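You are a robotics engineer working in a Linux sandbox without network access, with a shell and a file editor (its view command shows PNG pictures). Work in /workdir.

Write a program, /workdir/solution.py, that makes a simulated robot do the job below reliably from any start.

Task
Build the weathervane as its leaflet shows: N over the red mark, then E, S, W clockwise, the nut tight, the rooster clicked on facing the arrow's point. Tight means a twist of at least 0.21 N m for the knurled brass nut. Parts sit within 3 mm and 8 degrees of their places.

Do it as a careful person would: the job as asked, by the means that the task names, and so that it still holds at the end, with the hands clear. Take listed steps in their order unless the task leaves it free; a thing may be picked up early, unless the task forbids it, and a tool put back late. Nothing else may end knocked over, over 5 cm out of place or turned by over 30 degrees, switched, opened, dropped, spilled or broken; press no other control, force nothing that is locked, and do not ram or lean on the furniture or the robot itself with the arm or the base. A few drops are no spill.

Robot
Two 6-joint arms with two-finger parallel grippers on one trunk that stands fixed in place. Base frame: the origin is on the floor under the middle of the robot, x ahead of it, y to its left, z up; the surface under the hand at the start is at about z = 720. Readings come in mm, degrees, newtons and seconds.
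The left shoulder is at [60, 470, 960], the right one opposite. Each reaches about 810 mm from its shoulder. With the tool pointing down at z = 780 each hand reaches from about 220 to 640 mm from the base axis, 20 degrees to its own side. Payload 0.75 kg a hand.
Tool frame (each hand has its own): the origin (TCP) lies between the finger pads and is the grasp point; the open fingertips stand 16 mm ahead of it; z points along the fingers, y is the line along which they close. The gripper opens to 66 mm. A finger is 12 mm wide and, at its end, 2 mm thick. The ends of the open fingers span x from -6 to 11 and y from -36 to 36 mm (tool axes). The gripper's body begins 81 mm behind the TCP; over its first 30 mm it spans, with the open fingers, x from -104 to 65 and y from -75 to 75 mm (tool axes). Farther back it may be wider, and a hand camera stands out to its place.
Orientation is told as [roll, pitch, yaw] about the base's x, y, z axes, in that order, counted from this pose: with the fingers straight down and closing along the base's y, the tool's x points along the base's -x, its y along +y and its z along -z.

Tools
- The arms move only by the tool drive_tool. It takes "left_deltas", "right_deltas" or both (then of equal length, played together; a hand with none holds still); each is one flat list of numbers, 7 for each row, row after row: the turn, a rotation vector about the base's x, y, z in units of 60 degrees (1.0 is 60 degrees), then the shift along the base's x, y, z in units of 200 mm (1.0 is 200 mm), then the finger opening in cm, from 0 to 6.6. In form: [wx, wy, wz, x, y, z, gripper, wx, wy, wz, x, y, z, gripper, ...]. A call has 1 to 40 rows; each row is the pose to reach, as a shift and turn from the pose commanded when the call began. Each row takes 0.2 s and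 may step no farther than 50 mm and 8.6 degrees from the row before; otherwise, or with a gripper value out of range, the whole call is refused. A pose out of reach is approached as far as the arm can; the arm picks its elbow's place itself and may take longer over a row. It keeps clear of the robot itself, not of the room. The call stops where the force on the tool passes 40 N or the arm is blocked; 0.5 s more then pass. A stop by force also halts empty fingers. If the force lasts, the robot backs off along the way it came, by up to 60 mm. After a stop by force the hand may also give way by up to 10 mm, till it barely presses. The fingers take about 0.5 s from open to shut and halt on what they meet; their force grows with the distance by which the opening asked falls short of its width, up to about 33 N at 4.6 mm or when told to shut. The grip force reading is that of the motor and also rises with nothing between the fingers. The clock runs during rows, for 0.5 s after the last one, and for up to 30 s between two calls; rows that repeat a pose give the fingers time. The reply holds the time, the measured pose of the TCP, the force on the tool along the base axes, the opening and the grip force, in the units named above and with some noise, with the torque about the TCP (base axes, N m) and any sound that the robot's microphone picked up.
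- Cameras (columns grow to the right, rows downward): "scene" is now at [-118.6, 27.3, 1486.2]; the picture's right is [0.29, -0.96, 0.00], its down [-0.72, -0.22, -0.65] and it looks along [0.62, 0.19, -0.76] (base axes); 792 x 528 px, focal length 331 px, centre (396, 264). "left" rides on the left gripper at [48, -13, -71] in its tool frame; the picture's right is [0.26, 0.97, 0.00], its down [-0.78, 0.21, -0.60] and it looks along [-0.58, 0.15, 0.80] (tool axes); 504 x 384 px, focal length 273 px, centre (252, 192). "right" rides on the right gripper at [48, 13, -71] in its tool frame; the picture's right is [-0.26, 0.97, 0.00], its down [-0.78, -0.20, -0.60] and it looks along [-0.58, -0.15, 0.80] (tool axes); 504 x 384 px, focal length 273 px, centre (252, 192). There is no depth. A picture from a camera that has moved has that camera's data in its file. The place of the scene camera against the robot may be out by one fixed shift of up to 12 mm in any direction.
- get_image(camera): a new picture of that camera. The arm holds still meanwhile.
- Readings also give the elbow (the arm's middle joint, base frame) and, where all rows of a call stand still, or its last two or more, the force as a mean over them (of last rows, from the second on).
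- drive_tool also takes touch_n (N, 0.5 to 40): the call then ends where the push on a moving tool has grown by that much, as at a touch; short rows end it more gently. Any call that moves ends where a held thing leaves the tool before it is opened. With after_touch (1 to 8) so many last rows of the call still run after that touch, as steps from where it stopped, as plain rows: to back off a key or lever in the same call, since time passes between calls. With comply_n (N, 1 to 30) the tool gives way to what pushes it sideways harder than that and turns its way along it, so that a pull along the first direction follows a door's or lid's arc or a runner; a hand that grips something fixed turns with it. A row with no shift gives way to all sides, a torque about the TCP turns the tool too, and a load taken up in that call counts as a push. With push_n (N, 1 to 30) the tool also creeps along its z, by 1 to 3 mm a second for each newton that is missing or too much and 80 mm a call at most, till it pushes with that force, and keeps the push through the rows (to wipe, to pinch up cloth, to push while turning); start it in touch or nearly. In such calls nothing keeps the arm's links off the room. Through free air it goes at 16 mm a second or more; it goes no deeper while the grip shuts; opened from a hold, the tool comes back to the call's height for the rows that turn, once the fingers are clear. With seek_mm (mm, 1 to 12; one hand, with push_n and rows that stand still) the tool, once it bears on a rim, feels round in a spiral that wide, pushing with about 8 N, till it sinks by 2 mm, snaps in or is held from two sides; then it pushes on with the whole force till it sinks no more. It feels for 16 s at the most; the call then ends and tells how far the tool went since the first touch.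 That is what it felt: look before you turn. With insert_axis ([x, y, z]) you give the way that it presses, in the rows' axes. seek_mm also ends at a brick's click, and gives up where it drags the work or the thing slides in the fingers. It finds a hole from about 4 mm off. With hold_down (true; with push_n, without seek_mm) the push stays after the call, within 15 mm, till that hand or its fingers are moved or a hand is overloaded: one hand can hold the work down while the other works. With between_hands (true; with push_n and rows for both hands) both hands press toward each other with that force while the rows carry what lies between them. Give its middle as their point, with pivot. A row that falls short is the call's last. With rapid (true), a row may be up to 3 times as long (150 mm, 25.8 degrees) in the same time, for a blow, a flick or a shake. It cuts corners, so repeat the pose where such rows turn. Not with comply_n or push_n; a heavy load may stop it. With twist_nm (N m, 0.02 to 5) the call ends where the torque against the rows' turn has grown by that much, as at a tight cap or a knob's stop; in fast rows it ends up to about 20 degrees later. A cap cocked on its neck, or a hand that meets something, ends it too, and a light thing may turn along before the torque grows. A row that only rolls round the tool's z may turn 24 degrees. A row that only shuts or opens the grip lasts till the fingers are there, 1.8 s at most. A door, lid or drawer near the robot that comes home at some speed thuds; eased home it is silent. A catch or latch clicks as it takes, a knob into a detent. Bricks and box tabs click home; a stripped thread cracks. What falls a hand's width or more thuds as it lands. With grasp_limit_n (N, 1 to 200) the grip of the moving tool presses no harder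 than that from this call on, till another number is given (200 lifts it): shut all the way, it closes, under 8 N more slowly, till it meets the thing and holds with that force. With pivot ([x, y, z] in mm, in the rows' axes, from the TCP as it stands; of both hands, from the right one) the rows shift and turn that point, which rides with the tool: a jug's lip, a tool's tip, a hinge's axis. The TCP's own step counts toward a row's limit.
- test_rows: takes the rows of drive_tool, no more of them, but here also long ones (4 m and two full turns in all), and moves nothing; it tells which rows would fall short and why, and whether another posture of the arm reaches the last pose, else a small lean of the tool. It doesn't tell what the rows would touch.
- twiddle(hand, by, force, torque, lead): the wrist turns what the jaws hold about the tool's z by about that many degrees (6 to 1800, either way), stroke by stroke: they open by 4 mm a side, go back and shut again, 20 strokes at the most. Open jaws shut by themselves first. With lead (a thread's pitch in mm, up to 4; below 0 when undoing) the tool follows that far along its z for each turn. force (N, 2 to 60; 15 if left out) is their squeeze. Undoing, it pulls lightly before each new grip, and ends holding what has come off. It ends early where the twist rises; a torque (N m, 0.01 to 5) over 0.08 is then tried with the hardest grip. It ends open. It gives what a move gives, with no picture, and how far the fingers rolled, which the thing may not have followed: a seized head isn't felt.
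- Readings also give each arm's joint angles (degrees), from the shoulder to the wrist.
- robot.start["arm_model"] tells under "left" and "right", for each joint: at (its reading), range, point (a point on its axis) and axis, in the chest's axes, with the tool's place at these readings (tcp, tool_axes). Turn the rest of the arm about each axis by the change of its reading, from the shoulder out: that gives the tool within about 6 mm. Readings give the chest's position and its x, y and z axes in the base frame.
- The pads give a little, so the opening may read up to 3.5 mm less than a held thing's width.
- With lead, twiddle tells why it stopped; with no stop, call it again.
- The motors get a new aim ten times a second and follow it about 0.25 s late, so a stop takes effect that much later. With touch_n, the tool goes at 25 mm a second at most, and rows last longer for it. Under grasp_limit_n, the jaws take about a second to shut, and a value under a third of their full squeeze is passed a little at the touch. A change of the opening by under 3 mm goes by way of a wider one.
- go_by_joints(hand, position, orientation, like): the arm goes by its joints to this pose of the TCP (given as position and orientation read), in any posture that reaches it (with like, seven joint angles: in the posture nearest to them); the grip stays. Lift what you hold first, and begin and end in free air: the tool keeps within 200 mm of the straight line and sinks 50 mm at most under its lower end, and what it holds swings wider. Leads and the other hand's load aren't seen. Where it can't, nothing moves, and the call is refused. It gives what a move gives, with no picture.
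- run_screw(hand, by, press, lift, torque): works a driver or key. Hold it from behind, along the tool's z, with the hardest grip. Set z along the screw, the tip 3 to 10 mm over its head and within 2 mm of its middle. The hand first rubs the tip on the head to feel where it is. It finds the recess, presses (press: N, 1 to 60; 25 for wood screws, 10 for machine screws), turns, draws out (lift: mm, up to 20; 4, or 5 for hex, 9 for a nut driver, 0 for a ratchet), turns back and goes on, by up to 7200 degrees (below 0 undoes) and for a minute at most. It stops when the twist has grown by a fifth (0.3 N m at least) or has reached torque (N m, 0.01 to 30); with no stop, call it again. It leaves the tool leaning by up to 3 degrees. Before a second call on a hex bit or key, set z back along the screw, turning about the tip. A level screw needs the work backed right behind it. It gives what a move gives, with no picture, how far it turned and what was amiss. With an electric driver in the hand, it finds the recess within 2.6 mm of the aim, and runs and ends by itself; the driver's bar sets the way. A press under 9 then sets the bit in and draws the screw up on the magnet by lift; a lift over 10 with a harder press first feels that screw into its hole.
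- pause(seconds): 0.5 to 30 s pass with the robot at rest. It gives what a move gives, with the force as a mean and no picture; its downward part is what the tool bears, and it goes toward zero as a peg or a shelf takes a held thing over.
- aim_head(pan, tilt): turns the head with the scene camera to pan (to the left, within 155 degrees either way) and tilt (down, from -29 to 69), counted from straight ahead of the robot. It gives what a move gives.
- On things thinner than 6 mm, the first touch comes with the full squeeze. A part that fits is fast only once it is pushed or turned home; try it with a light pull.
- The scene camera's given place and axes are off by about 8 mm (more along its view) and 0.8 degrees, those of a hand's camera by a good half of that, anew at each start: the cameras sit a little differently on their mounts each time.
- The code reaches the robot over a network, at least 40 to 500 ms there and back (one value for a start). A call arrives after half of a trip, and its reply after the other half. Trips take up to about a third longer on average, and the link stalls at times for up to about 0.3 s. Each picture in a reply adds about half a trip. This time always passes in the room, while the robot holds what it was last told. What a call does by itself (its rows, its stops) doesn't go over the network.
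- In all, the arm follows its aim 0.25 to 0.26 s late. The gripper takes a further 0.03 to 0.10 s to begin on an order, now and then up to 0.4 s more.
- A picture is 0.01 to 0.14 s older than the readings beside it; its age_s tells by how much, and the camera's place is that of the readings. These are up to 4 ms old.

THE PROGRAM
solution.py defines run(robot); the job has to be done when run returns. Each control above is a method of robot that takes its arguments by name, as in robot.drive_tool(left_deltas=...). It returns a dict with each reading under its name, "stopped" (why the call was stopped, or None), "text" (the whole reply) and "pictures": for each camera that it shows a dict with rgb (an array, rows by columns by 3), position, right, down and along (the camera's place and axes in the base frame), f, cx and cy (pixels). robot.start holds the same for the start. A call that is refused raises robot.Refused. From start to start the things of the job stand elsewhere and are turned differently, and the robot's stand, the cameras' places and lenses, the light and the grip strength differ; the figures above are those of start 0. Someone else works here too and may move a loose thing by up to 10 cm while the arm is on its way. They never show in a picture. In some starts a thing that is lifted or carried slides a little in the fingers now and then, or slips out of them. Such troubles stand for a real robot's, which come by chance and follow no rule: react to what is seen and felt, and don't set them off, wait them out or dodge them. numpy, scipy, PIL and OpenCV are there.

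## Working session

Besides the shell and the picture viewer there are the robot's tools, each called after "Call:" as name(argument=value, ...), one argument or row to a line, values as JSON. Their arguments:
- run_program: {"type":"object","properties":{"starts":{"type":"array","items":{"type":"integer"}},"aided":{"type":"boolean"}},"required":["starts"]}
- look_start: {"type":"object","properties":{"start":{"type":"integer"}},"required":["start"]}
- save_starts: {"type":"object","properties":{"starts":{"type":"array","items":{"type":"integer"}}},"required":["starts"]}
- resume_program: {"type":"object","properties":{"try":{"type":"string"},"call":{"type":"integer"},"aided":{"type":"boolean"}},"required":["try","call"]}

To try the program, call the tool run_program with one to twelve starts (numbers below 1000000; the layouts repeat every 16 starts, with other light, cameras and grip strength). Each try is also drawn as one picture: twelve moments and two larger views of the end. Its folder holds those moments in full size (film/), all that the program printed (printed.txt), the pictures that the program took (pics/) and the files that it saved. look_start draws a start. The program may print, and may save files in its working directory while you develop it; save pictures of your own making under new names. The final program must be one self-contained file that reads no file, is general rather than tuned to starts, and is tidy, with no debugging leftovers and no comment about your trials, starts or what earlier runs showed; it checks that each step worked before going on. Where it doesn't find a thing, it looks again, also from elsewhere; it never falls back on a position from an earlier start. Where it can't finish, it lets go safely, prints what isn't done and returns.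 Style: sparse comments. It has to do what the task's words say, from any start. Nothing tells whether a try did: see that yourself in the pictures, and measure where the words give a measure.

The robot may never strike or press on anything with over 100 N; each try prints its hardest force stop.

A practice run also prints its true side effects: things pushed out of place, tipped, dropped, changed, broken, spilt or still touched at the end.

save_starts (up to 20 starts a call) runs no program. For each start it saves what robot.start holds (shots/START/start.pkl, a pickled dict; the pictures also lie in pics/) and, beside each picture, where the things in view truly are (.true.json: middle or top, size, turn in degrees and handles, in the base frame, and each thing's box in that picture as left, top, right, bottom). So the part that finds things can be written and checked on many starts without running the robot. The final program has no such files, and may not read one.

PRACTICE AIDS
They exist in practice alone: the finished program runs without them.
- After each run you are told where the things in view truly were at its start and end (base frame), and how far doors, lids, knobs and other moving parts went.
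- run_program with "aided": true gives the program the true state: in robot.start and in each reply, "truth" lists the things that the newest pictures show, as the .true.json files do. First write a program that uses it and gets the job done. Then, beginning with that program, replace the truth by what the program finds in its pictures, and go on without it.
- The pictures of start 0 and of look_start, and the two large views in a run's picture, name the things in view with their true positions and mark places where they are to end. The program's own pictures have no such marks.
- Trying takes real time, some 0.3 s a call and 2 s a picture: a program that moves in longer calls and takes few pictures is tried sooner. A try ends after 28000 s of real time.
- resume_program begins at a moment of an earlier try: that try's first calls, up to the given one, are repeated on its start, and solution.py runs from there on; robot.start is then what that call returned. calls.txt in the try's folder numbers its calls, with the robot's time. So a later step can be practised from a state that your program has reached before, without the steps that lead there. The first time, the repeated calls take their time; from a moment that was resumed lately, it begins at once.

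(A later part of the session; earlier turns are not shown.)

View /workdir/pics/m0.png

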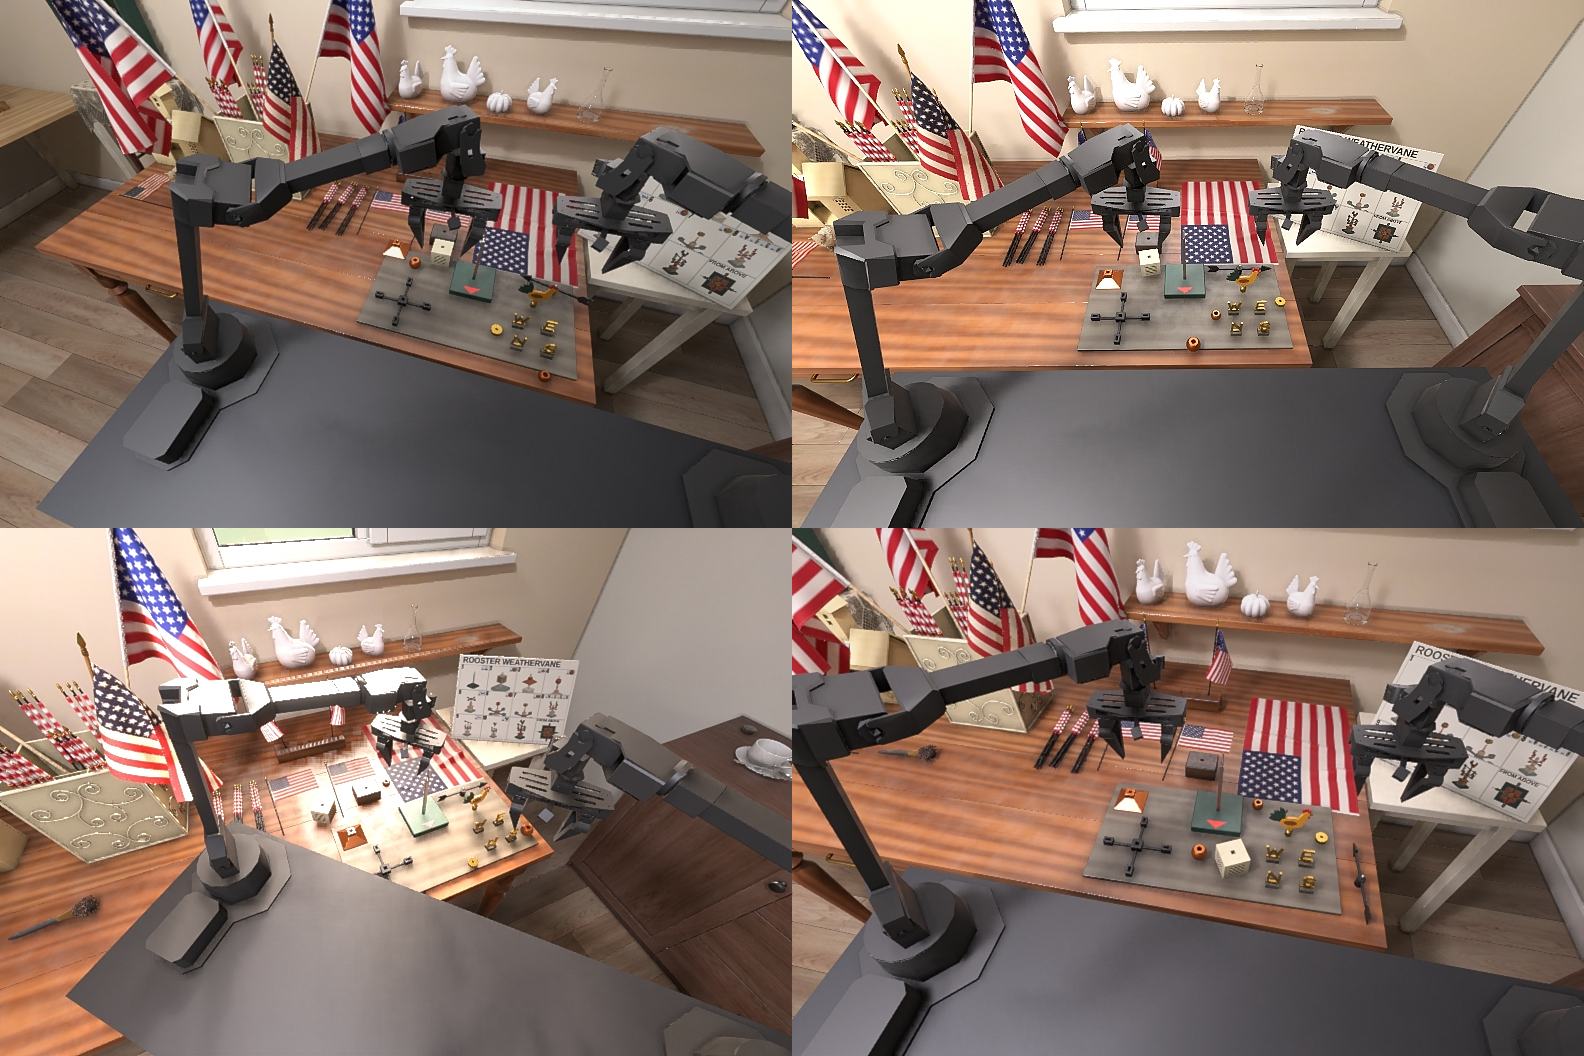

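View /workdir/pics/m1.png

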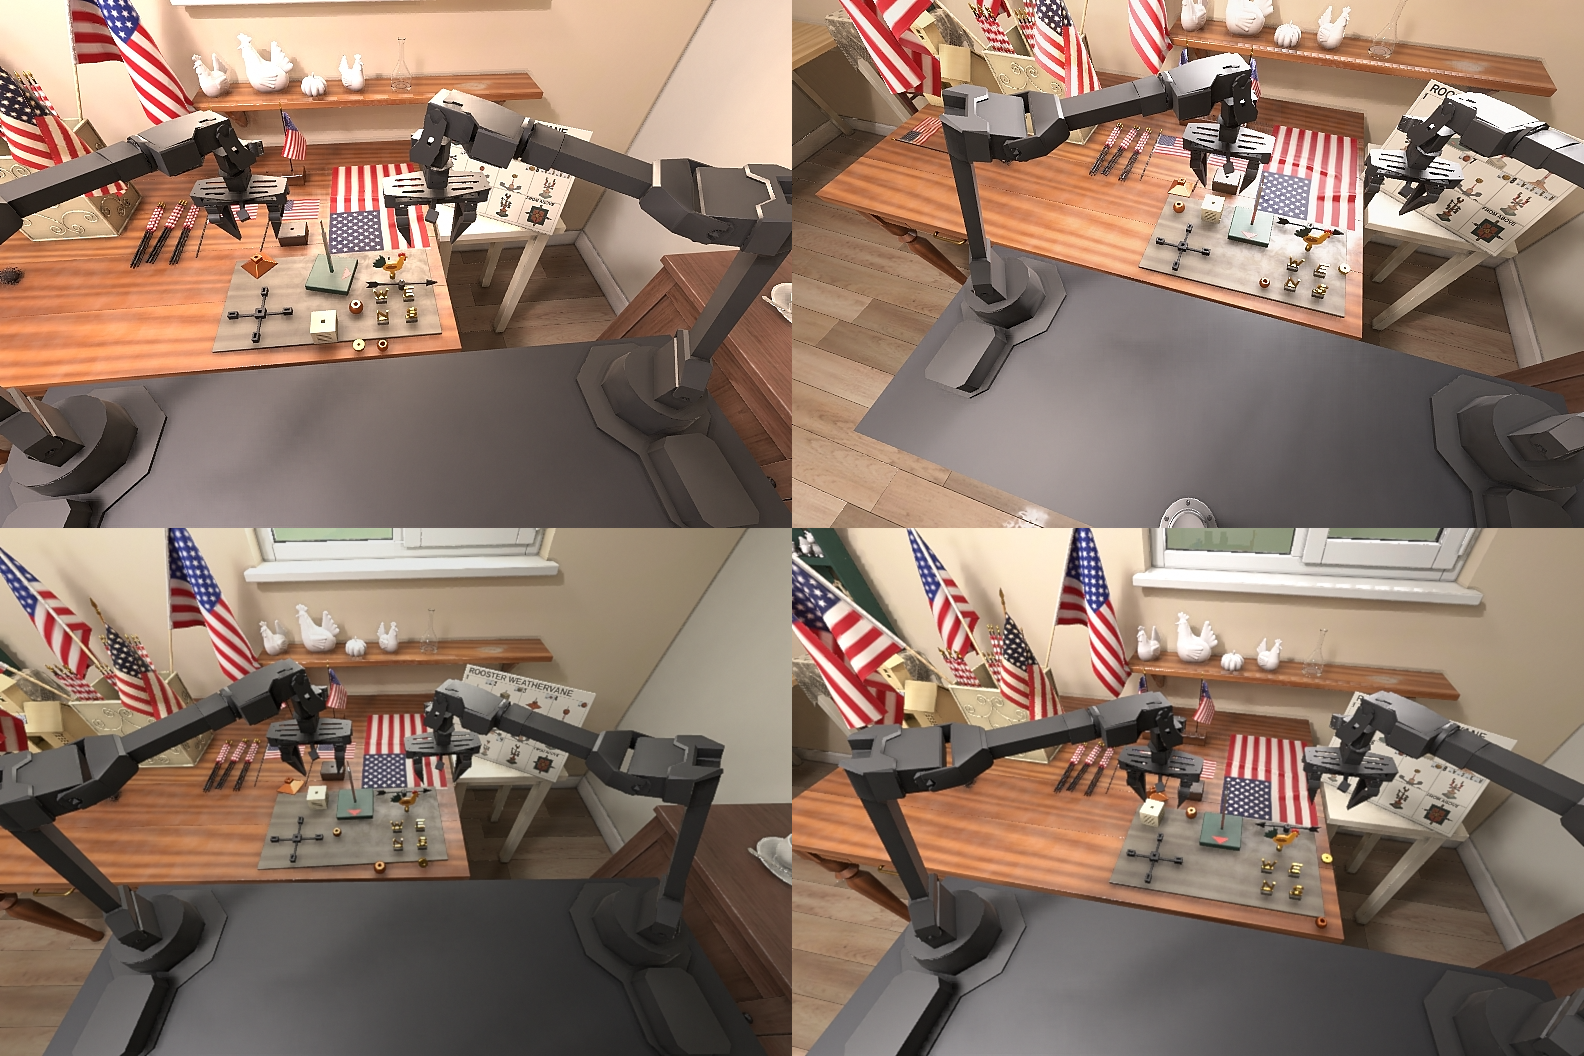

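View /workdir/pics/m2.png

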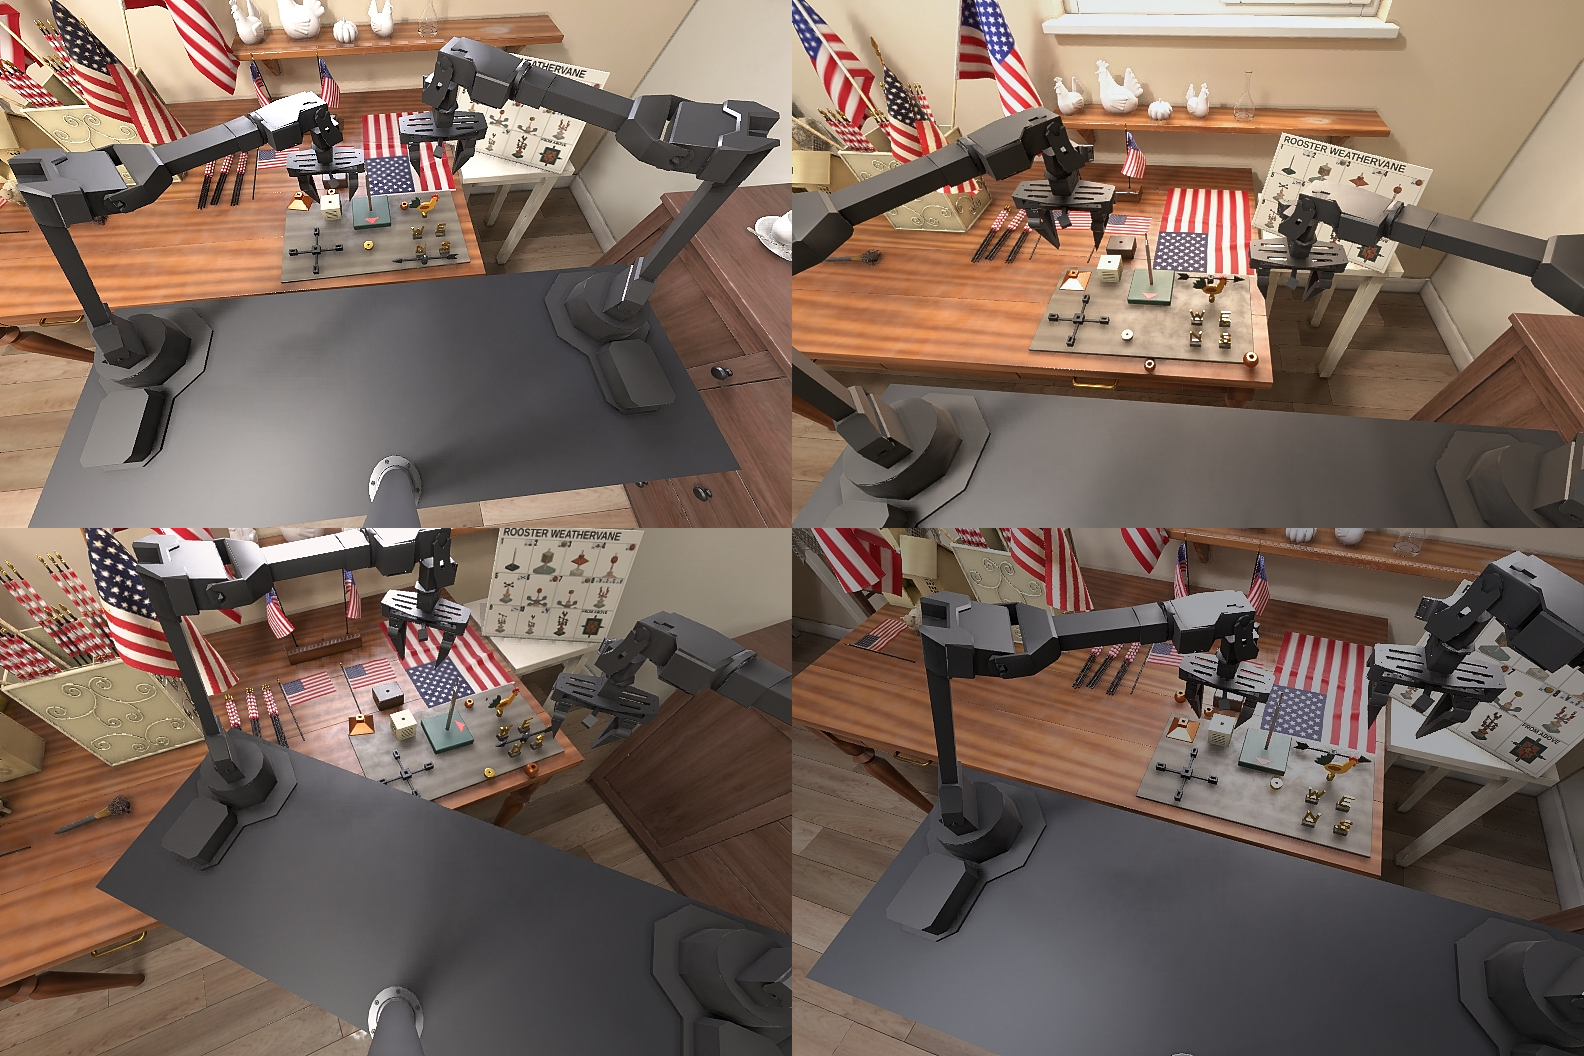

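View /workdir/pics/m3.png

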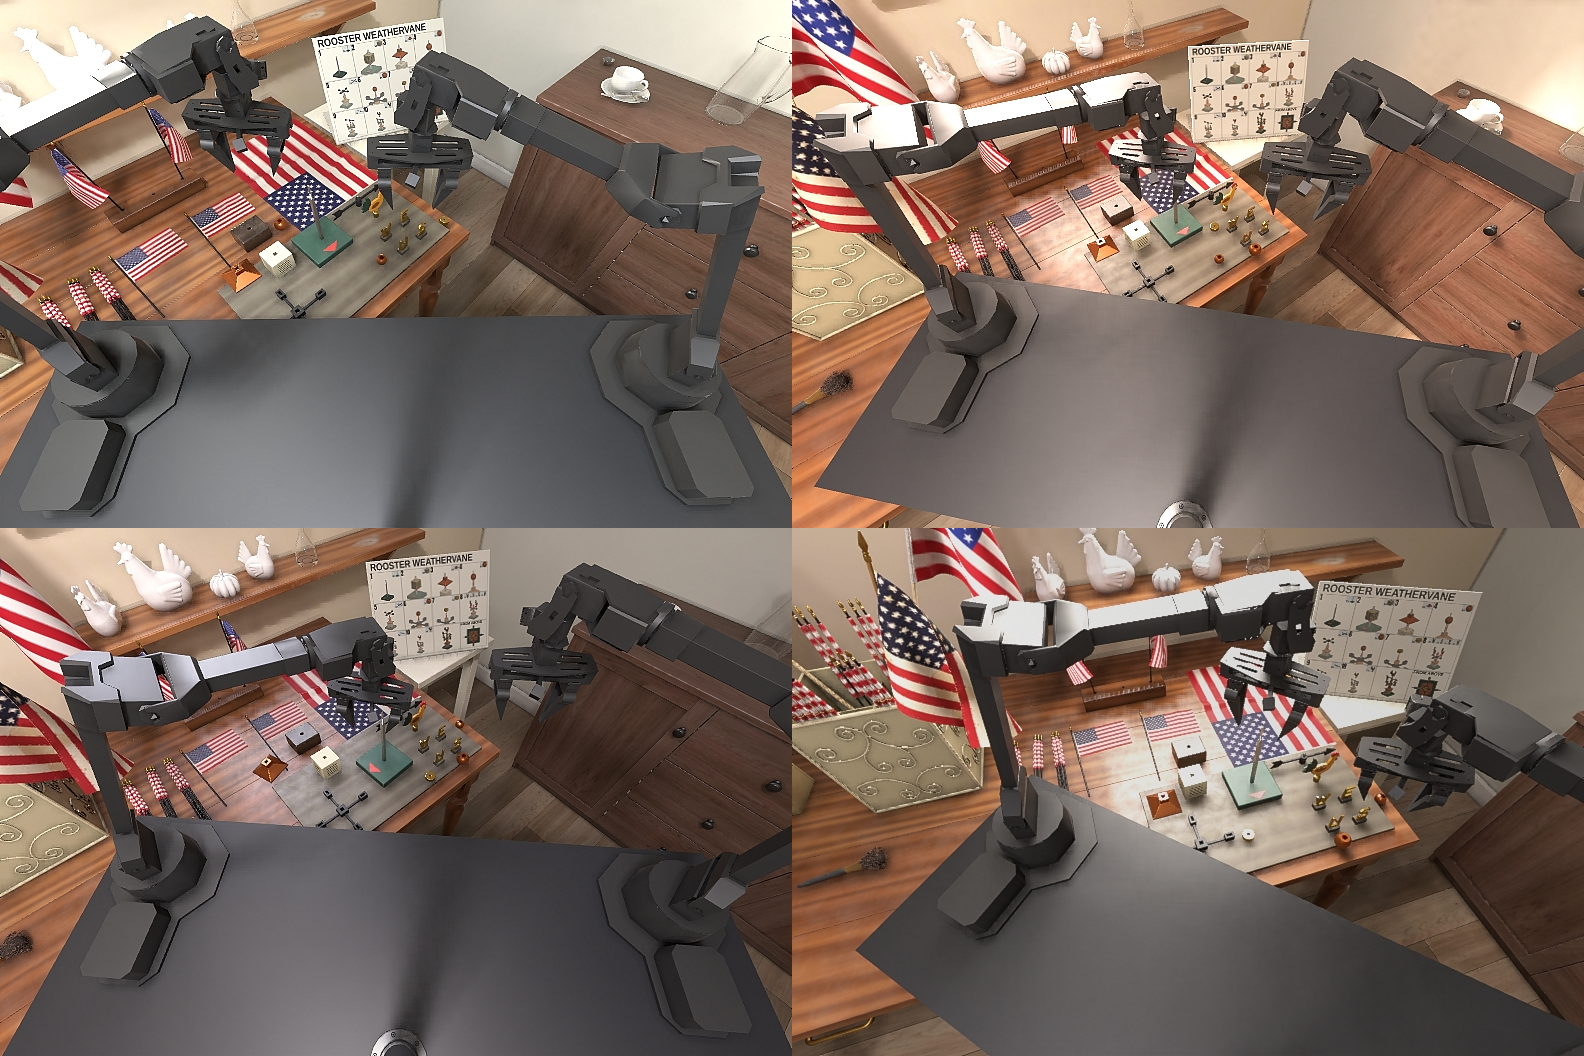

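```bash
cd /workdir; python3 -c "
import json,collections
T=collections.defaultdict(dict)
for s in range(16):
    for c in ['scene','left','right']:
        for t in json.load(open(f'shots/{s}/pics/000_{c}.true.json'))['things']:
            T[t['name']][s]=t
for n in list(T)[14:]:
    print(n)
    for s,t in sorted(T[n].items())[:3]:
        print('   ',s,t)
import pickle
for s in range(16):
    d=pickle.load(open(f'shots/{s}/start.pkl','rb'))
    print(s,d['left_position'],d['right_position'],d['chest position'],d['head pan, tilt'],d['pictures']['scene']['position'],d['pictures']['scene']['f'],d['pictures']['left']['f'],d['pictures']['right']['f'],d['arm_model']['left']['point'][0],d['arm_model']['right']['point'][0])
"
python3 -c "
from PIL import Image
im=Image.open('/workdir/shots/14/pics/000_scene.png').crop((350,10,510,150)).resize((1120,980),Image.LANCZOS).save('/workdir/pics/a.png')
"
```

```text
single flag base
    1 {'name': 'single flag base', 'centre': [640.0, 125.0, 741.0], 'size': [80.0, 64.0, 42.0], 'yaw': -90.0, 'tilt': 0, 'foot_top_z': [720.0, 762.0]}
    2 {'name': 'single flag base', 'centre': [470.0, 364.0, 741.0], 'size': [80.0, 64.0, 42.0], 'yaw': -45.0, 'tilt': 0, 'foot_top_z': [720.0, 762.0]}
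    3 {'name': 'single flag base', 'centre': [640.0, 125.0, 741.0], 'size': [80.0, 64.0, 42.0], 'yaw': -90.0, 'tilt': 0, 'foot_top_z': [720.0, 762.0]}
small navy stick flag
    2 {'name': 'small navy stick flag', 'centre': [464.0, 486.0, 723.0], 'size': [6.0, 5.0, 274.0], 'yaw': -47.0, 'tilt': 90, 'foot_top_z': [720.0, 725.0]}
    10 {'name': 'small navy stick flag', 'centre': [500.0, 450.0, 723.0], 'size': [6.0, 5.0, 274.0], 'yaw': -47.0, 'tilt': 90, 'foot_top_z': [720.0, 725.0]}
    12 {'name': 'small navy stick flag', 'centre': [464.0, 486.0, 723.0], 'size': [6.0, 5.0, 274.0], 'yaw': -47.0, 'tilt': 90, 'foot_top_z': [720.0, 725.0]}
long-staffed vintage flag cloth
    3 {'name': 'long-staffed vintage flag cloth', 'centre': [624.0, 555.0, 1067.0], 'corners': [[683.0, 634.0, 1071.0], [599.0, 640.0, 1055.0], [570.0, 513.0, 966.0], [637.0, 486.0, 935.0]], 'top_z': 1251.0}
table tool drawer
    13 {'name': 'table tool drawer', 'centre': [362.0, 192.0, 608.0], 'handles': [[223.0, 54.0, 628.0]], 'moves': 'slides', 'axis': [-0.71, -0.71, 0.0], 'now': 0.0, 'shut_open': [0.0, 300.0], 'box': [325, 0, 334, 14]}
0 [281.0, 72.3, 1064.0] [321.2, -149.6, 1060.5] [0.1, 0.0, 960.0] [17.1, 49.2] [-118.6   27.3 1486.2] 331.1 272.7 272.7 [60.0, 470.0, -48.0] [60.0, -470.0, -48.1]
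1 [343.5, 89.0, 1039.1] [372.3, -190.5, 1017.5] [0.1, -0.0, 960.1] [-1.0, 47.6] [-112.8   -1.6 1488.7] 331.4 272.7 272.7 [60.0, 470.0, -48.0] [60.0, -470.0, -48.1]
2 [366.9, 201.0, 1010.1] [278.6, -79.2, 1039.9] [0.2, -0.1, 960.1] [22.7, 47.8] [-120.3   36.3 1488.4] 309.8 272.7 272.7 [60.0, 470.0, -48.0] [60.0, -470.0, -48.1]
3 [371.5, 191.7, 1019.8] [363.9, -206.0, 1014.7] [0.0, 0.0, 959.9] [11.1, 48.5] [-115.6   18.  1487.3] 400.0 272.7 272.7 [60.0, 470.0, -48.0] [60.0, -470.0, -48.1]
4 [365.2, 204.8, 1017.5] [272.7, -99.6, 1067.0] [-0.1, -0.1, 960.1] [-5.5, 49.6] [-115.5   -8.8 1485.5] 345.8 272.7 272.7 [60.0, 470.0, -48.1] [60.0, -470.0, -48.0]
5 [340.9, 95.6, 1027.3] [411.9, -228.7, 984.3] [-0.1, -0.0, 959.9] [16.3, 57.7] [-128.9   22.8 1473.3] 319.1 272.7 272.7 [60.0, 470.0, -48.0] [60.0, -470.0, -48.1]
6 [319.4, 152.9, 1065.8] [340.5, -97.5, 1015.3] [-0.1, -0.2, 960.1] [-0.1, 48.9] [-1.1430e+02 -2.0000e-01  1.4866e+03] 299.6 272.7 272.7 [60.0, 470.0, -48.1] [60.0, -470.0, -48.0]
7 [327.4, 135.9, 1019.5] [370.5, -194.9, 1033.6] [0.1, 0.0, 959.9] [9.7, 44.5] [-110.6   16.5 1494. ] 324.4 272.7 272.7 [60.0, 470.0, -48.0] [60.0, -470.0, -48.1]
8 [344.2, 82.3, 968.3] [325.5, -139.5, 1046.5] [0.0, 0.2, 959.9] [-4.5, 60.2] [-129.6   -6.1 1469.9] 298.0 272.7 272.7 [60.0, 470.0, -48.0] [60.0, -470.0, -48.1]
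9 [346.1, 235.5, 1070.6] [326.8, -136.3, 990.6] [-0.1, 0.2, 960.1] [4.7, 44.6] [-109.7    8.  1493.8] 355.7 272.7 272.7 [60.0, 470.0, -48.1] [60.0, -470.0, -48.0]
10 [372.1, 191.8, 1024.7] [330.8, -125.5, 988.1] [0.0, -0.0, 959.9] [23.2, 61.6] [-137.7   29.8 1467.9] 319.7 272.7 272.7 [60.0, 470.0, -48.0] [60.0, -470.0, -48.1]
11 [340.8, 95.7, 981.0] [312.3, -167.9, 1075.7] [0.3, -0.0, 960.0] [17.0, 58.1] [-129.8   23.6 1472.7] 369.0 272.7 272.7 [60.0, 470.0, -48.0] [60.0, -470.0, -48.1]
12 [348.6, 230.8, 1069.1] [286.7, -41.8, 1052.7] [0.0, -0.1, 960.0] [-0.6, 55.2] [-1.222e+02 -9.000e-01  1.477e+03] 360.4 272.7 272.7 [60.0, 470.0, -48.0] [60.0, -470.0, -48.1]
13 [323.6, 144.9, 1013.8] [269.5, -108.4, 1076.6] [0.0, -0.0, 960.1] [8.3, 56.3] [-124.6   12.1 1475.3] 318.3 272.7 272.7 [60.0, 470.0, -48.0] [60.0, -470.0, -48.1]
14 [339.6, 101.0, 989.5] [307.8, -175.4, 1072.8] [0.0, -0.1, 960.0] [4.7, 57.4] [-125.7    6.7 1473.7] 332.3 272.7 272.7 [60.0, 470.0, -48.0] [60.0, -470.0, -48.1]
15 [320.9, 149.1, 1055.1] [343.4, -83.7, 972.0] [0.0, 0.1, 960.1] [27.3, 53.4] [-129.5   40.1 1479.7] 369.3 272.7 272.7 [60.0, 470.0, -48.0] [60.0, -470.0, -48.1]
```

View /workdir/pics/a.png

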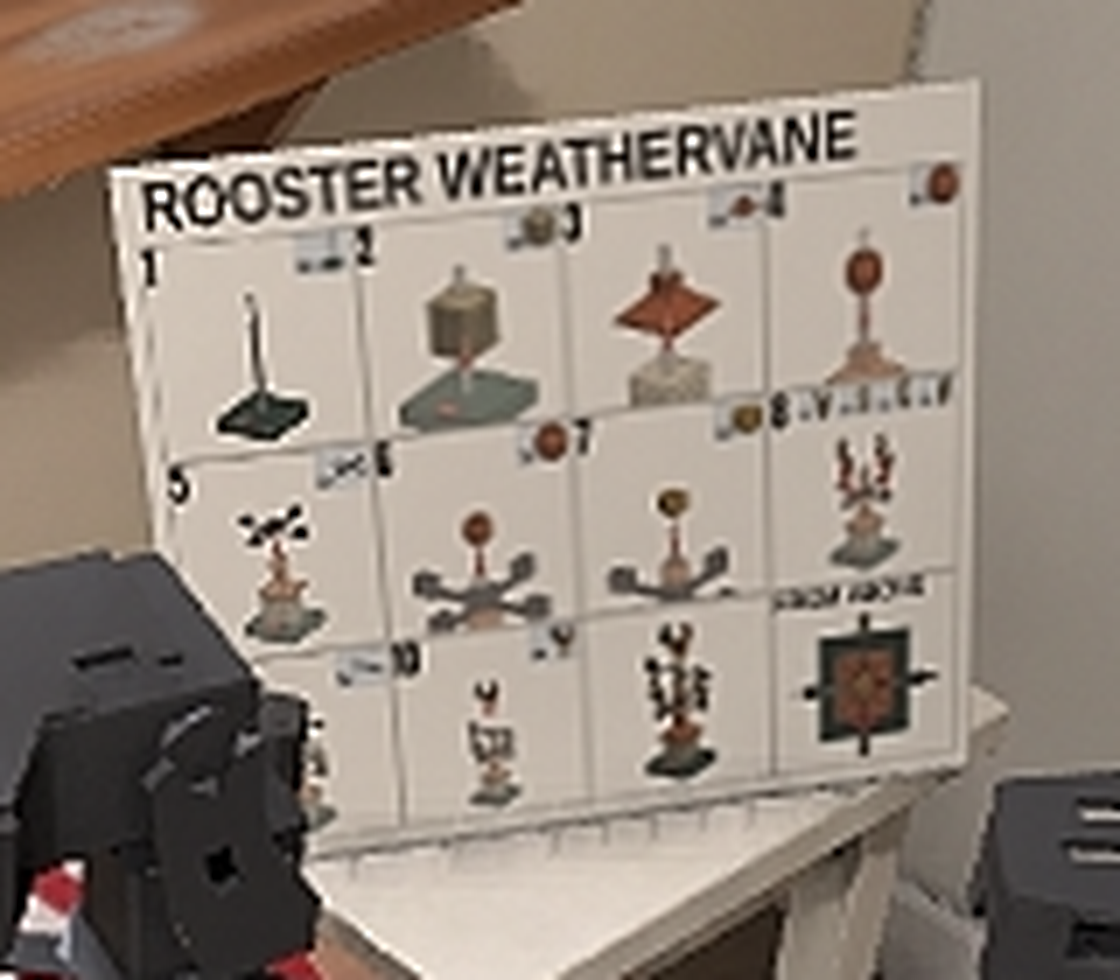

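```bash
mkdir -p /workdir/dev && cd /workdir/dev && cat > xlib.py <<'EOF'
import numpy as np, pickle, time
from scipy.spatial.transform import Rotation as Rot
R0 = np.diag([-1.0, 1.0, -1.0])
def rpy(r, p, y):
    return Rot.from_euler('xyz', [r, p, y], degrees=True).as_matrix() @ R0
def to_rpy(R):
    return Rot.from_matrix(R @ R0).as_euler('xyz', degrees=True)
def rv(v):
    return Rot.from_rotvec(np.asarray(v, float), degrees=True).as_matrix()
CAMP = {'left': np.array([48., -13, -71]), 'right': np.array([48., 13, -71])}
CAMR = {'left': np.array([[.26, .97, 0], [-.78, .21, -.6], [-.58, .15, .8]]).T,
        'right': np.array([[-.26, .97, 0], [-.78, -.2, -.6], [-.58, -.15, .8]]).T}
class X:
    def __init__(s, robot):
        s.r = robot; s.last = robot.start; s.log = []
        s.cmd = {h: (np.array(s.last[h + '_position']), rpy(*s.last[h + '_orientation'])) for h in ('left', 'right')}
        s.grip = {h: s.last[h + '_opening'] / 10 for h in ('left', 'right')}
        s.grip = {h: min(6.6, v) for h, v in s.grip.items()}
        s.n = 0
    def pose(s, h):
        return np.array(s.last[h + '_position']), rpy(*s.last[h + '_orientation'])
    def rows(s, h, p, R, g, step=30, astep=7.0, hold=0):
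        p0, Rc = s.cmd[h]
        w = Rot.from_matrix(R @ Rc.T).as_rotvec(degrees=True); d = np.asarray(p, float) - p0
        n = int(max(1, np.ceil(np.linalg.norm(d) / step), np.ceil(np.linalg.norm(w) / astep)))
        n = min(n, 40 - hold)
        out = []
        for i in list(range(1, n + 1)) + [n] * hold:
            out += list(w * i / n / 60) + list(d * i / n / 200) + [g]
        return [float(v) for v in out]
    def move(s, h, p=None, R=None, g=None, step=30, astep=7.0, hold=0, quiet=False, **kw):
        p = s.cmd[h][0] if p is None else np.asarray(p, float)
        R = s.cmd[h][1] if R is None else R
        if g is not None: s.grip[h] = g
        rep = s.r.drive_tool(**{h + '_deltas': s.rows(h, p, R, s.grip[h], step, astep, hold)}, **kw)
        s.last = rep; s.cmd[h] = (p, R)
        if not quiet:
            pm, Rm = s.pose(h)
            print('t %.1f' % rep['t'], h, 'cmd', np.round(p, 1), 'err', np.round(pm - p, 1), 'aerr', np.round(Rot.from_matrix(Rm @ R.T).as_rotvec(degrees=True), 1),
                  'F', rep[h + '_force'], 'open', rep[h + '_opening'], 'J', rep[h + '_joint angles'], rep['stopped'] or '')
        return rep
    def shot(s, cam, tag=''):
        rep = s.r.get_image(camera=cam); s.last = rep
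        s.log.append((tag, cam, rep)); return rep
    def look(s, h, target, R, dist, **kw):
        a = R @ CAMR[h][:, 2]
        return s.move(h, np.asarray(target, float) - a * dist - R @ CAMP[h], R, **kw)
    def save(s):
        pickle.dump(s.log, open('log.pkl', 'wb'))
EOF
cat > e1.py <<'EOF'
def run(robot):
    import os
    print(os.getcwd(), os.listdir('.'), os.path.exists('/workdir/dev/xlib.py'), [a for a in dir(robot) if not a.startswith('_')])
    x = X(robot)
    r = x.move('right', [400, -400, 1050], rpy(0, -30, -10))
    print(r['text'], list(r.keys()), list(r['pictures'].keys()))
    r = x.shot('right'); print(r['text'])
    x.move('right', [500, -450, 1000], rpy(0, -30, -10)); x.shot('right')
    x.move('right', [520, -520, 950], rpy(0, -35, -10)); x.shot('right')
    x.shot('scene')
    x.save()
EOF
cat xlib.py e1.py > ../solution.py
```

```text
(no output)
```

Call:
run_program(
  starts=[0],
  aided=true,
)

```text
start 0: the program ran to its end; ended at 6 s after 7 calls; force stops 0; side effects: none; picture: runs/003_start0/film.png
truly, at the start (base frame, mm): weathervane base middle [490.0, 10.0, 831.0], turned -90.0 degrees; louvred cupola middle [555.0, 114.0, 755.0], turned 0.0 degrees; copper roof middle [555.0, 253.0, 746.0], turned -91.0 degrees; large copper ball middle [504.0, 182.0, 743.0], turned -177.0 degrees; compass cross middle [370.0, 180.0, 737.0], turned -90.0 degrees; small copper ball middle [267.0, -187.0, 730.0], turned -33.0 degrees; north letter middle [323.0, -120.0, 754.0], turned -90.0 degrees; east letter middle [385.0, -190.0, 754.0], turned -90.0 degrees; south letter middle [323.0, -190.0, 754.0], turned -90.0 degrees; west letter middle [385.0, -120.0, 754.0], turned -90.0 degrees; vane arrow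 middle [519.0, -204.0, 746.0], turned 76.0 degrees; knurled brass nut middle [351.0, -69.0, 736.0], turned -78.0 degrees; painted rooster middle [460.0, -149.0, 777.0], turned -90.0 degrees; grey parts board middle [420.0, 10.0, 730.0], turned -90.0 degrees
truly, at the end (base frame, mm): weathervane base middle [490.0, 10.0, 831.0], turned -90.0 degrees; louvred cupola middle [555.0, 114.0, 755.0], turned 0.0 degrees; copper roof middle [555.0, 253.0, 746.0], turned -91.0 degrees; large copper ball middle [504.0, 182.0, 743.0], turned -177.0 degrees; compass cross middle [370.0, 180.0, 737.0], turned -90.0 degrees; small copper ball middle [267.0, -187.0, 730.0], turned -33.0 degrees; north letter middle [323.0, -120.0, 754.0], turned -90.0 degrees; east letter middle [385.0, -190.0, 754.0], turned -90.0 degrees; south letter middle [323.0, -190.0, 754.0], turned -90.0 degrees; west letter middle [385.0, -120.0, 754.0], turned -90.0 degrees; vane arrow middle [519.0, -204.0, 746.0], turned 76.0 degrees; knurled brass nut middle [351.0, -69.0, 736.0], turned -78.0 degrees; painted rooster middle [460.0, -149.0, 777.0], turned -90.0 degrees; weathervane leaflet middle [781.0, -514.0, 853.0], turned -118.0 degrees; grey parts board middle [420.0, 10.0, 730.0], turned -90.0 degrees
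/workdir/runs/003_start0 ['.link', 'solution.py', 'printed.txt', 'pics'] True ['Refused', 'start']
t 2.4 right cmd [ 400. -400. 1050.] err [ 1.   2.2 -0.3] aerr [0.2 0.9 0.6] F [11.2, 4.3, 5.2] open 66.1 J [19.8, -18.1, 0.0, 115.7, -16.2, 57.7, 34.8] 
t: 2.4
left_position: [281.3, 72.1, 1064.0]
left_orientation: [0.5, 0.2, -0.2]
left_force: [-0.9, 3.9, -2.4]
left_moment: [-0.26, -0.08, 0.0]
left_opening: 66.0
left_grip_force: 0.1
left_joint angles: [60.9, 20.5, 0.0, 61.2, 0.0, 99.0, 60.7]
left_elbow: [137.3, 330.5, 1220.1]
right_position: [401.0, -397.8, 1049.7]
right_orientation: [0.0, -29.1, -9.4]
right_force: [11.2, 4.3, 5.2]
right_moment: [-0.13, 0.19, -0.07]
right_opening: 66.1
right_grip_force: 0.0
right_joint angles: [19.8, -18.1, 0.0, 115.7, -16.2, 57.7, 34.8]
right_elbow: [25.2, -483.5, 1264.2]
right joints allow a turn about the tool's z of: [140.0, -210.0]
chest position: [0.1, 0.0, 960.0]
chest axes: [[1.0, 0.0, 0.0], [0.0, 1.0, 0.0], [0.0, 0.0, 1.0]]
head pan, tilt: [17.1, 49.2] ['stopped', 'text', 't', 'left_position', 'left_orientation', 'left_force', 'left_moment', 'left_opening', 'left_grip_force', 'left_joint angles', 'left_elbow', 'right_position', 'right_orientation', 'right_force', 'right_moment', 'right_opening', 'right_grip_force', 'right_joint angles', 'right_elbow', "right joints allow a turn about the tool's z of", 'chest position', 'chest axes', 'head pan, tilt', 'truth', 'pictures'] []
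taken
t 4.2 right cmd [ 500. -450. 1000.] err [-6.2  0.3  1.6] aerr [0.5 0.6 0.6] F [-12.1, -0.4, -2.4] open 66.1 J [5.9, -1.6, 0.0, 108.2, -9.9, 45.3, 20.5] 
t 5.5 right cmd [ 520. -520.  950.] err [-1.5  1.6  7.3] aerr [ 0.7 -0.2  0.6] F [2.7, 1.2, 5.8] open 66.1 J [-5.3, 3.6, 0.0, 113.2, -3.7, 28.2, 7.0]
```

```bash
cd /workdir; ls -R runs/003_start0; cat runs/003_start0/calls.txt; python3 -c "
from PIL import Image
import glob
fs=sorted(glob.glob('runs/003_start0/pics/*right.png'))[-3:]
print(fs)
M=Image.new('RGB',(1008*2,768))
for i,f in enumerate(fs[1:]): M.paste(Image.open(f).rotate(180).resize((1008,768),Image.LANCZOS),(i*1008,0))
M.save('pics/a.png')"
```

```text
runs/003_start0:
calls.txt
film
film.png
log.pkl
pics
printed.txt
solution.py

runs/003_start0/film:
00_0s.png
01_0s.png
02_6s.png
03_6s.png
04_6s.png
05_6s.png
06_6s.png
07_6s.png
08_6s.png
09_6s.png
10_6s.png
11_6s.png

runs/003_start0/pics:
000_left.json
000_left.png
000_right.json
000_right.png
000_scene.json
000_scene.png
002_right.json
002_right.png
004_right.json
004_right.png
007_right.json
007_right.png
008_scene.json
008_scene.png
1 2.4 s drive_tool
2 2.5 s get_image
3 4.2 s drive_tool
4 4.3 s get_image
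5 5.5 s drive_tool
6 5.6 s get_image
7 5.8 s get_image
['runs/003_start0/pics/002_right.png', 'runs/003_start0/pics/004_right.png', 'runs/003_start0/pics/007_right.png']
```

View /workdir/pics/a.png

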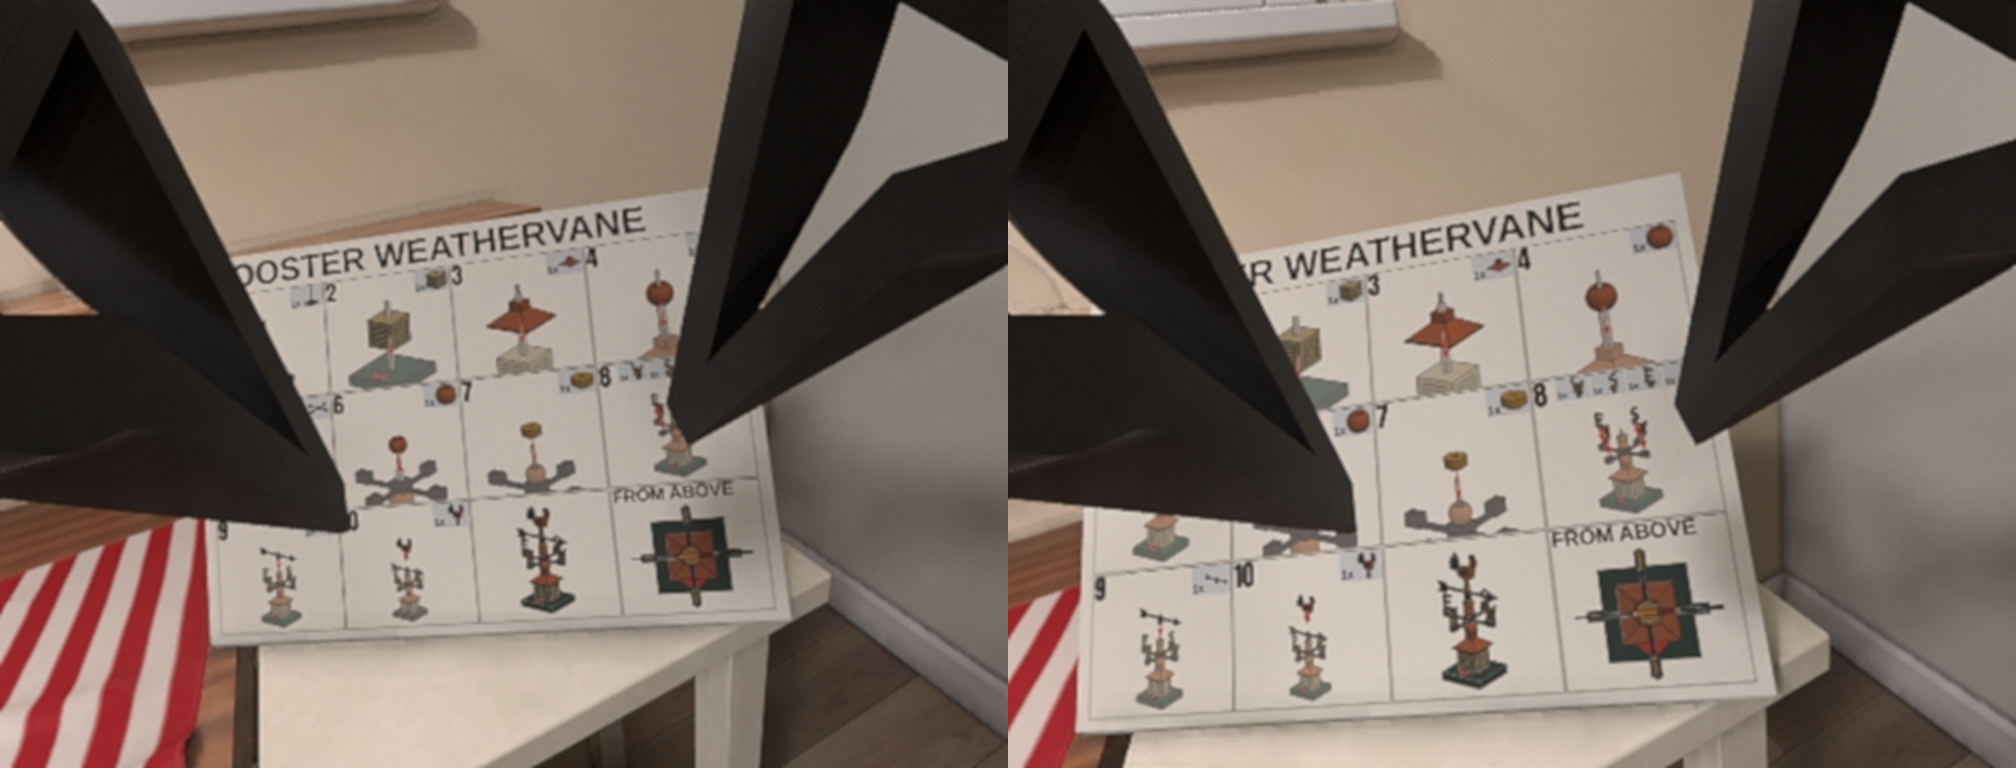

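```bash
cd /workdir/dev && cat > e1.py <<'EOF'
def run(robot):
    x = X(robot)
    R = rpy(0, -35, -13)
    c = np.array([781., -514, 853]); u = np.array([-.47, -.88, 0]); v = np.array([.88*.3, -.47*.3, .95])
    x.move('right', [450, -400, 1000], R)
    for a, b in [(-90, 55), (0,55), (100, 55), (120,-20), (120,-90), (40, -90), (-80, -90), (-80,-10)]:
        x.look('right', c + a*u + b*v, R, 150, hold=2); x.shot('right', 'leaf')
    x.move('right', [450, -400, 1000], R)
    x.move('right', [380, -200, 950], rpy(0,0,0))
    for t, R, d in [((351,-69,740), rpy(0,0,15), 140), ((323,-120,760), rpy(0,0,15), 140), ((385,-155,760), rpy(0,-20,15), 170), ((460,-149,780), rpy(0,-20,15), 190),
                    ((460,-149,780), rpy(0,15,15), 220), ((519,-204,750), rpy(0,15,15), 220), ((267,-187,740), rpy(0,0,15), 130)]:
        x.look('right', t, R, d, hold=2); x.shot('right', 'part')
    x.move('right', [380, -200, 1050], rpy(0,0,0))
    for t, R, d in [((490,10,930), rpy(0,0,-15), 140), ((490,10,910), rpy(0,-35,-15), 140), ((490,10,800), rpy(0,-20,-15), 220), ((555,114,770), rpy(0,-10,-15), 170),
                    ((504,182,750), rpy(0,0,-15), 140), ((555,253,750), rpy(0,0,-15), 150), ((370,180,740), rpy(0,0,-15), 200), ((370,180,740), rpy(0,10,-15), 140)]:
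        x.look('left', t, R, d, hold=2); x.shot('left', 'part')
    x.save()
EOF
cat xlib.py e1.py > ../solution.py
cat > mont.py <<'EOF'
import sys, pickle, numpy as np
from PIL import Image
def mont(ims, out, cols=3, scale=1.0):
    ims=[Image.fromarray(np.asarray(i).astype(np.uint8)) if not isinstance(i,Image.Image) else i for i in ims]
    w=int(max(i.width for i in ims)*scale); h=int(max(i.height for i in ims)*scale)
    M=Image.new('RGB',(w*cols,h*((len(ims)+cols-1)//cols)))
    for k,i in enumerate(ims): M.paste(i.resize((int(i.width*scale),int(i.height*scale)),Image.LANCZOS),((k%cols)*w,(k//cols)*h))
    M.save(out)
if __name__=='__main__':
    L=pickle.load(open(sys.argv[1]+'/log.pkl','rb'))
    idx=eval(sys.argv[2]); cols=int(sys.argv[3]); sc=float(sys.argv[4])
    ims=[L[i][2]['pictures'][L[i][1]]['rgb'] for i in idx]
    ims=[im[::-1,::-1] if im.shape[0]==384 else im for im in ims]
    if len(sys.argv)>5:
        a,b,c,d=eval(sys.argv[5]); ims=[im[b:d,a:c] for im in ims]
    mont(ims,'/workdir/pics/a.png',cols,sc)
EOF
```

```text
(no output)
```

Call:
run_program(
  starts=[0],
  aided=true,
)

```text
start 0: the program ran to its end; ended at 57 s after 50 calls; force stops 0; side effects: none; picture: runs/004_start0/film.png
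truly, at the start (base frame, mm): weathervane base middle [490.0, 10.0, 831.0], turned -90.0 degrees; louvred cupola middle [555.0, 114.0, 755.0], turned 0.0 degrees; copper roof middle [555.0, 253.0, 746.0], turned -91.0 degrees; large copper ball middle [504.0, 182.0, 743.0], turned -177.0 degrees; compass cross middle [370.0, 180.0, 737.0], turned -90.0 degrees; small copper ball middle [267.0, -187.0, 730.0], turned -33.0 degrees; north letter middle [323.0, -120.0, 754.0], turned -90.0 degrees; east letter middle [385.0, -190.0, 754.0], turned -90.0 degrees; south letter middle [323.0, -190.0, 754.0], turned -90.0 degrees; west letter middle [385.0, -120.0, 754.0], turned -90.0 degrees; vane arrow middle [519.0, -204.0, 746.0], turned 76.0 degrees; knurled brass nut middle [351.0, -69.0, 736.0], turned -78.0 degrees; painted rooster middle [460.0, -149.0, 777.0], turned -90.0 degrees; grey parts board middle [420.0, 10.0, 730.0], turned -90.0 degrees
truly, at the end (base frame, mm): weathervane base middle [490.0, 10.0, 831.0], turned -90.0 degrees; louvred cupola middle [555.0, 114.0, 755.0], turned 0.0 degrees; copper roof middle [555.0, 253.0, 746.0], turned -91.0 degrees; large copper ball middle [504.0, 182.0, 743.0], turned -177.0 degrees; compass cross middle [370.0, 180.0, 737.0], turned -90.0 degrees; small copper ball middle [267.0, -187.0, 730.0], turned -33.0 degrees; north letter middle [323.0, -120.0, 754.0], turned -90.0 degrees; east letter middle [385.0, -190.0, 754.0], turned -90.0 degrees; south letter middle [323.0, -190.0, 754.0], turned -90.0 degrees; west letter middle [385.0, -120.0, 754.0], turned -90.0 degrees; vane arrow middle [519.0, -204.0, 746.0], turned 76.0 degrees; knurled brass nut middle [351.0, -69.0, 736.0], turned -78.0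 degrees; painted rooster middle [460.0, -149.0, 777.0], turned -90.0 degrees; grey parts board middle [420.0, 10.0, 730.0], turned -90.0 degrees; single flag base middle [640.0, 125.0, 741.0], turned -90.0 degrees; small navy stick flag middle [722.0, 215.0, 723.0], turned -92.0 degrees
truly, parts that move: table tool drawer slides from 0 (shut) to 300 (open) mm: 0 at the start, 0 to 0 on the way, 0 at the end
rr [-23.6  -5.7   6.9] aerr [ 0.   0.3 -0.2] F [-7.4, -12.7, 3.2] open 66.1 J [59.3, 35.1, 0.0, 92.6, 0.4, 52.4, 44.2] 
t 28.2 right cmd [ 288.9 -120.9  801. ] err [-24.5  -3.9  -2.7] aerr [-0.8  0.8  0.1] F [7.4, 12.7, -5.0] open 66.1 J [59.2, 26.2, 0.0, 106.8, 0.4, 48.2, 43.8] 
t 30.0 right cmd [ 314.4 -161.   803.8] err [-23.   -3.5  -0.7] aerr [-0.8  0.6  0.2] F [6.8, 11.5, -6.4] open 66.1 J [60.1, 18.0, 0.0, 123.7, -30.5, 28.3, 70.5] 
t 31.8 right cmd [ 372.8 -156.3  834.8] err [-27.1  -5.1  -2.4] aerr [-0.7  0.8  0.4] F [-3.1, -3.7, -5.5] open 66.1 J [52.8, 18.0, 0.0, 115.3, -21.6, 33.6, 53.9] 
t 33.9 right cmd [ 406.8 -142.5  902. ] err [-23.2  -0.6   5.3] aerr [ 0.4  0.1 -0.1] F [-13.8, -11.3, -2.0] open 66.1 J [42.2, 33.4, 0.0, 71.5, 7.1, 88.4, 26.1] 
t 35.7 right cmd [ 465.8 -197.5  872. ] err [-25.7  -0.5   5.9] aerr [ 0.4  0.6 -0.1] F [-16.0, -9.6, 0.4] open 66.1 J [33.3, 37.9, 0.0, 69.6, 5.4, 87.2, 17.3] 
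t 38.2 right cmd [ 238.9 -187.8  773. ] err [-19.7  -3.9   3.4] aerr [-0.5  0.8 -0.2] F [6.4, 10.0, -6.8] open 66.1 J [59.9, 19.2, 0.0, 126.5, 0.8, 35.2, 44.5] 
t 41.2 right cmd [ 380. -200. 1050.] err [-20.1  -0.7   7.2] aerr [0.3 0.1 0.2] F [-11.3, -8.6, -7.1] open 66.1 J [41.8, 8.4, 0.0, 79.9, 0.4, 91.6, 41.5] 
t 42.8 left cmd [455.9  10.9 971. ] err [-54.9  19.6  30.5] aerr [-0.7  0.1  4.5] F [-12.5, 13.7, -5.5] open 66.0 J [52.0, 52.0, 0.0, 17.8, 0.5, 109.7, 41.7] 
t 45.0 left cmd [438.9  15.4 924.5] err [-52.6  21.1  13.8] aerr [-0.9  1.5  3.4] F [10.2, -18.6, 0.1] open 66.0 J [61.8, 24.9, 0.0, 85.0, -32.2, 50.8, 66.9] 
t 46.8 left cmd [377.9  19.3 871.4] err [-53.8  21.5  28.5] aerr [-1.7  0.4  3.9] F [4.9, -8.9, 3.6] open 66.0 J [64.2, 25.0, 0.0, 88.4, -18.4, 54.4, 62.5] 
t 49.1 left cmd [492.7 117.7 825.2] err [-56.1  22.1  30.4] aerr [-1.2  0.6  4.2] F [-15.3, 12.5, -0.9] open 66.0 J [42.9, 30.3, 0.0, 86.7, -5.0, 54.2, 34.7] 
t 50.9 left cmd [469.9 182.9 791. ] err [-57.2  21.   21.2] aerr [0.1 1.  4.4] F [7.3, -5.9, -5.4] open 66.0 J [36.8, 30.3, 0.0, 95.9, 0.7, 54.7, 25.7] 
t 52.6 left cmd [514.9 253.9 799. ] err [-61.5  23.5  17.1] aerr [0.3 2.  4.4] F [-3.1, 1.7, -7.9] open 66.0 J [25.8, 29.8, 0.0, 95.8, 0.8, 56.3, 14.6] 
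t 55.4 left cmd [299.9 181.2 829. ] err [-54.2  23.   27.5] aerr [0.5 0.7 4.5] F [8.9, -11.9, -3.2] open 66.0 J [54.8, 7.4, 0.0, 122.8, 0.5, 50.6, 43.9] 
t 57.2 left cmd [343.2 178.9 786.1] err [-57.4  23.4  33.1] aerr [ 0.2 -0.3  4.4] F [-10.1, 10.4, 2.1] open 66.0 J [46.7, 20.1, 0.0, 113.0, 6.8, 55.2, 31.8]
```

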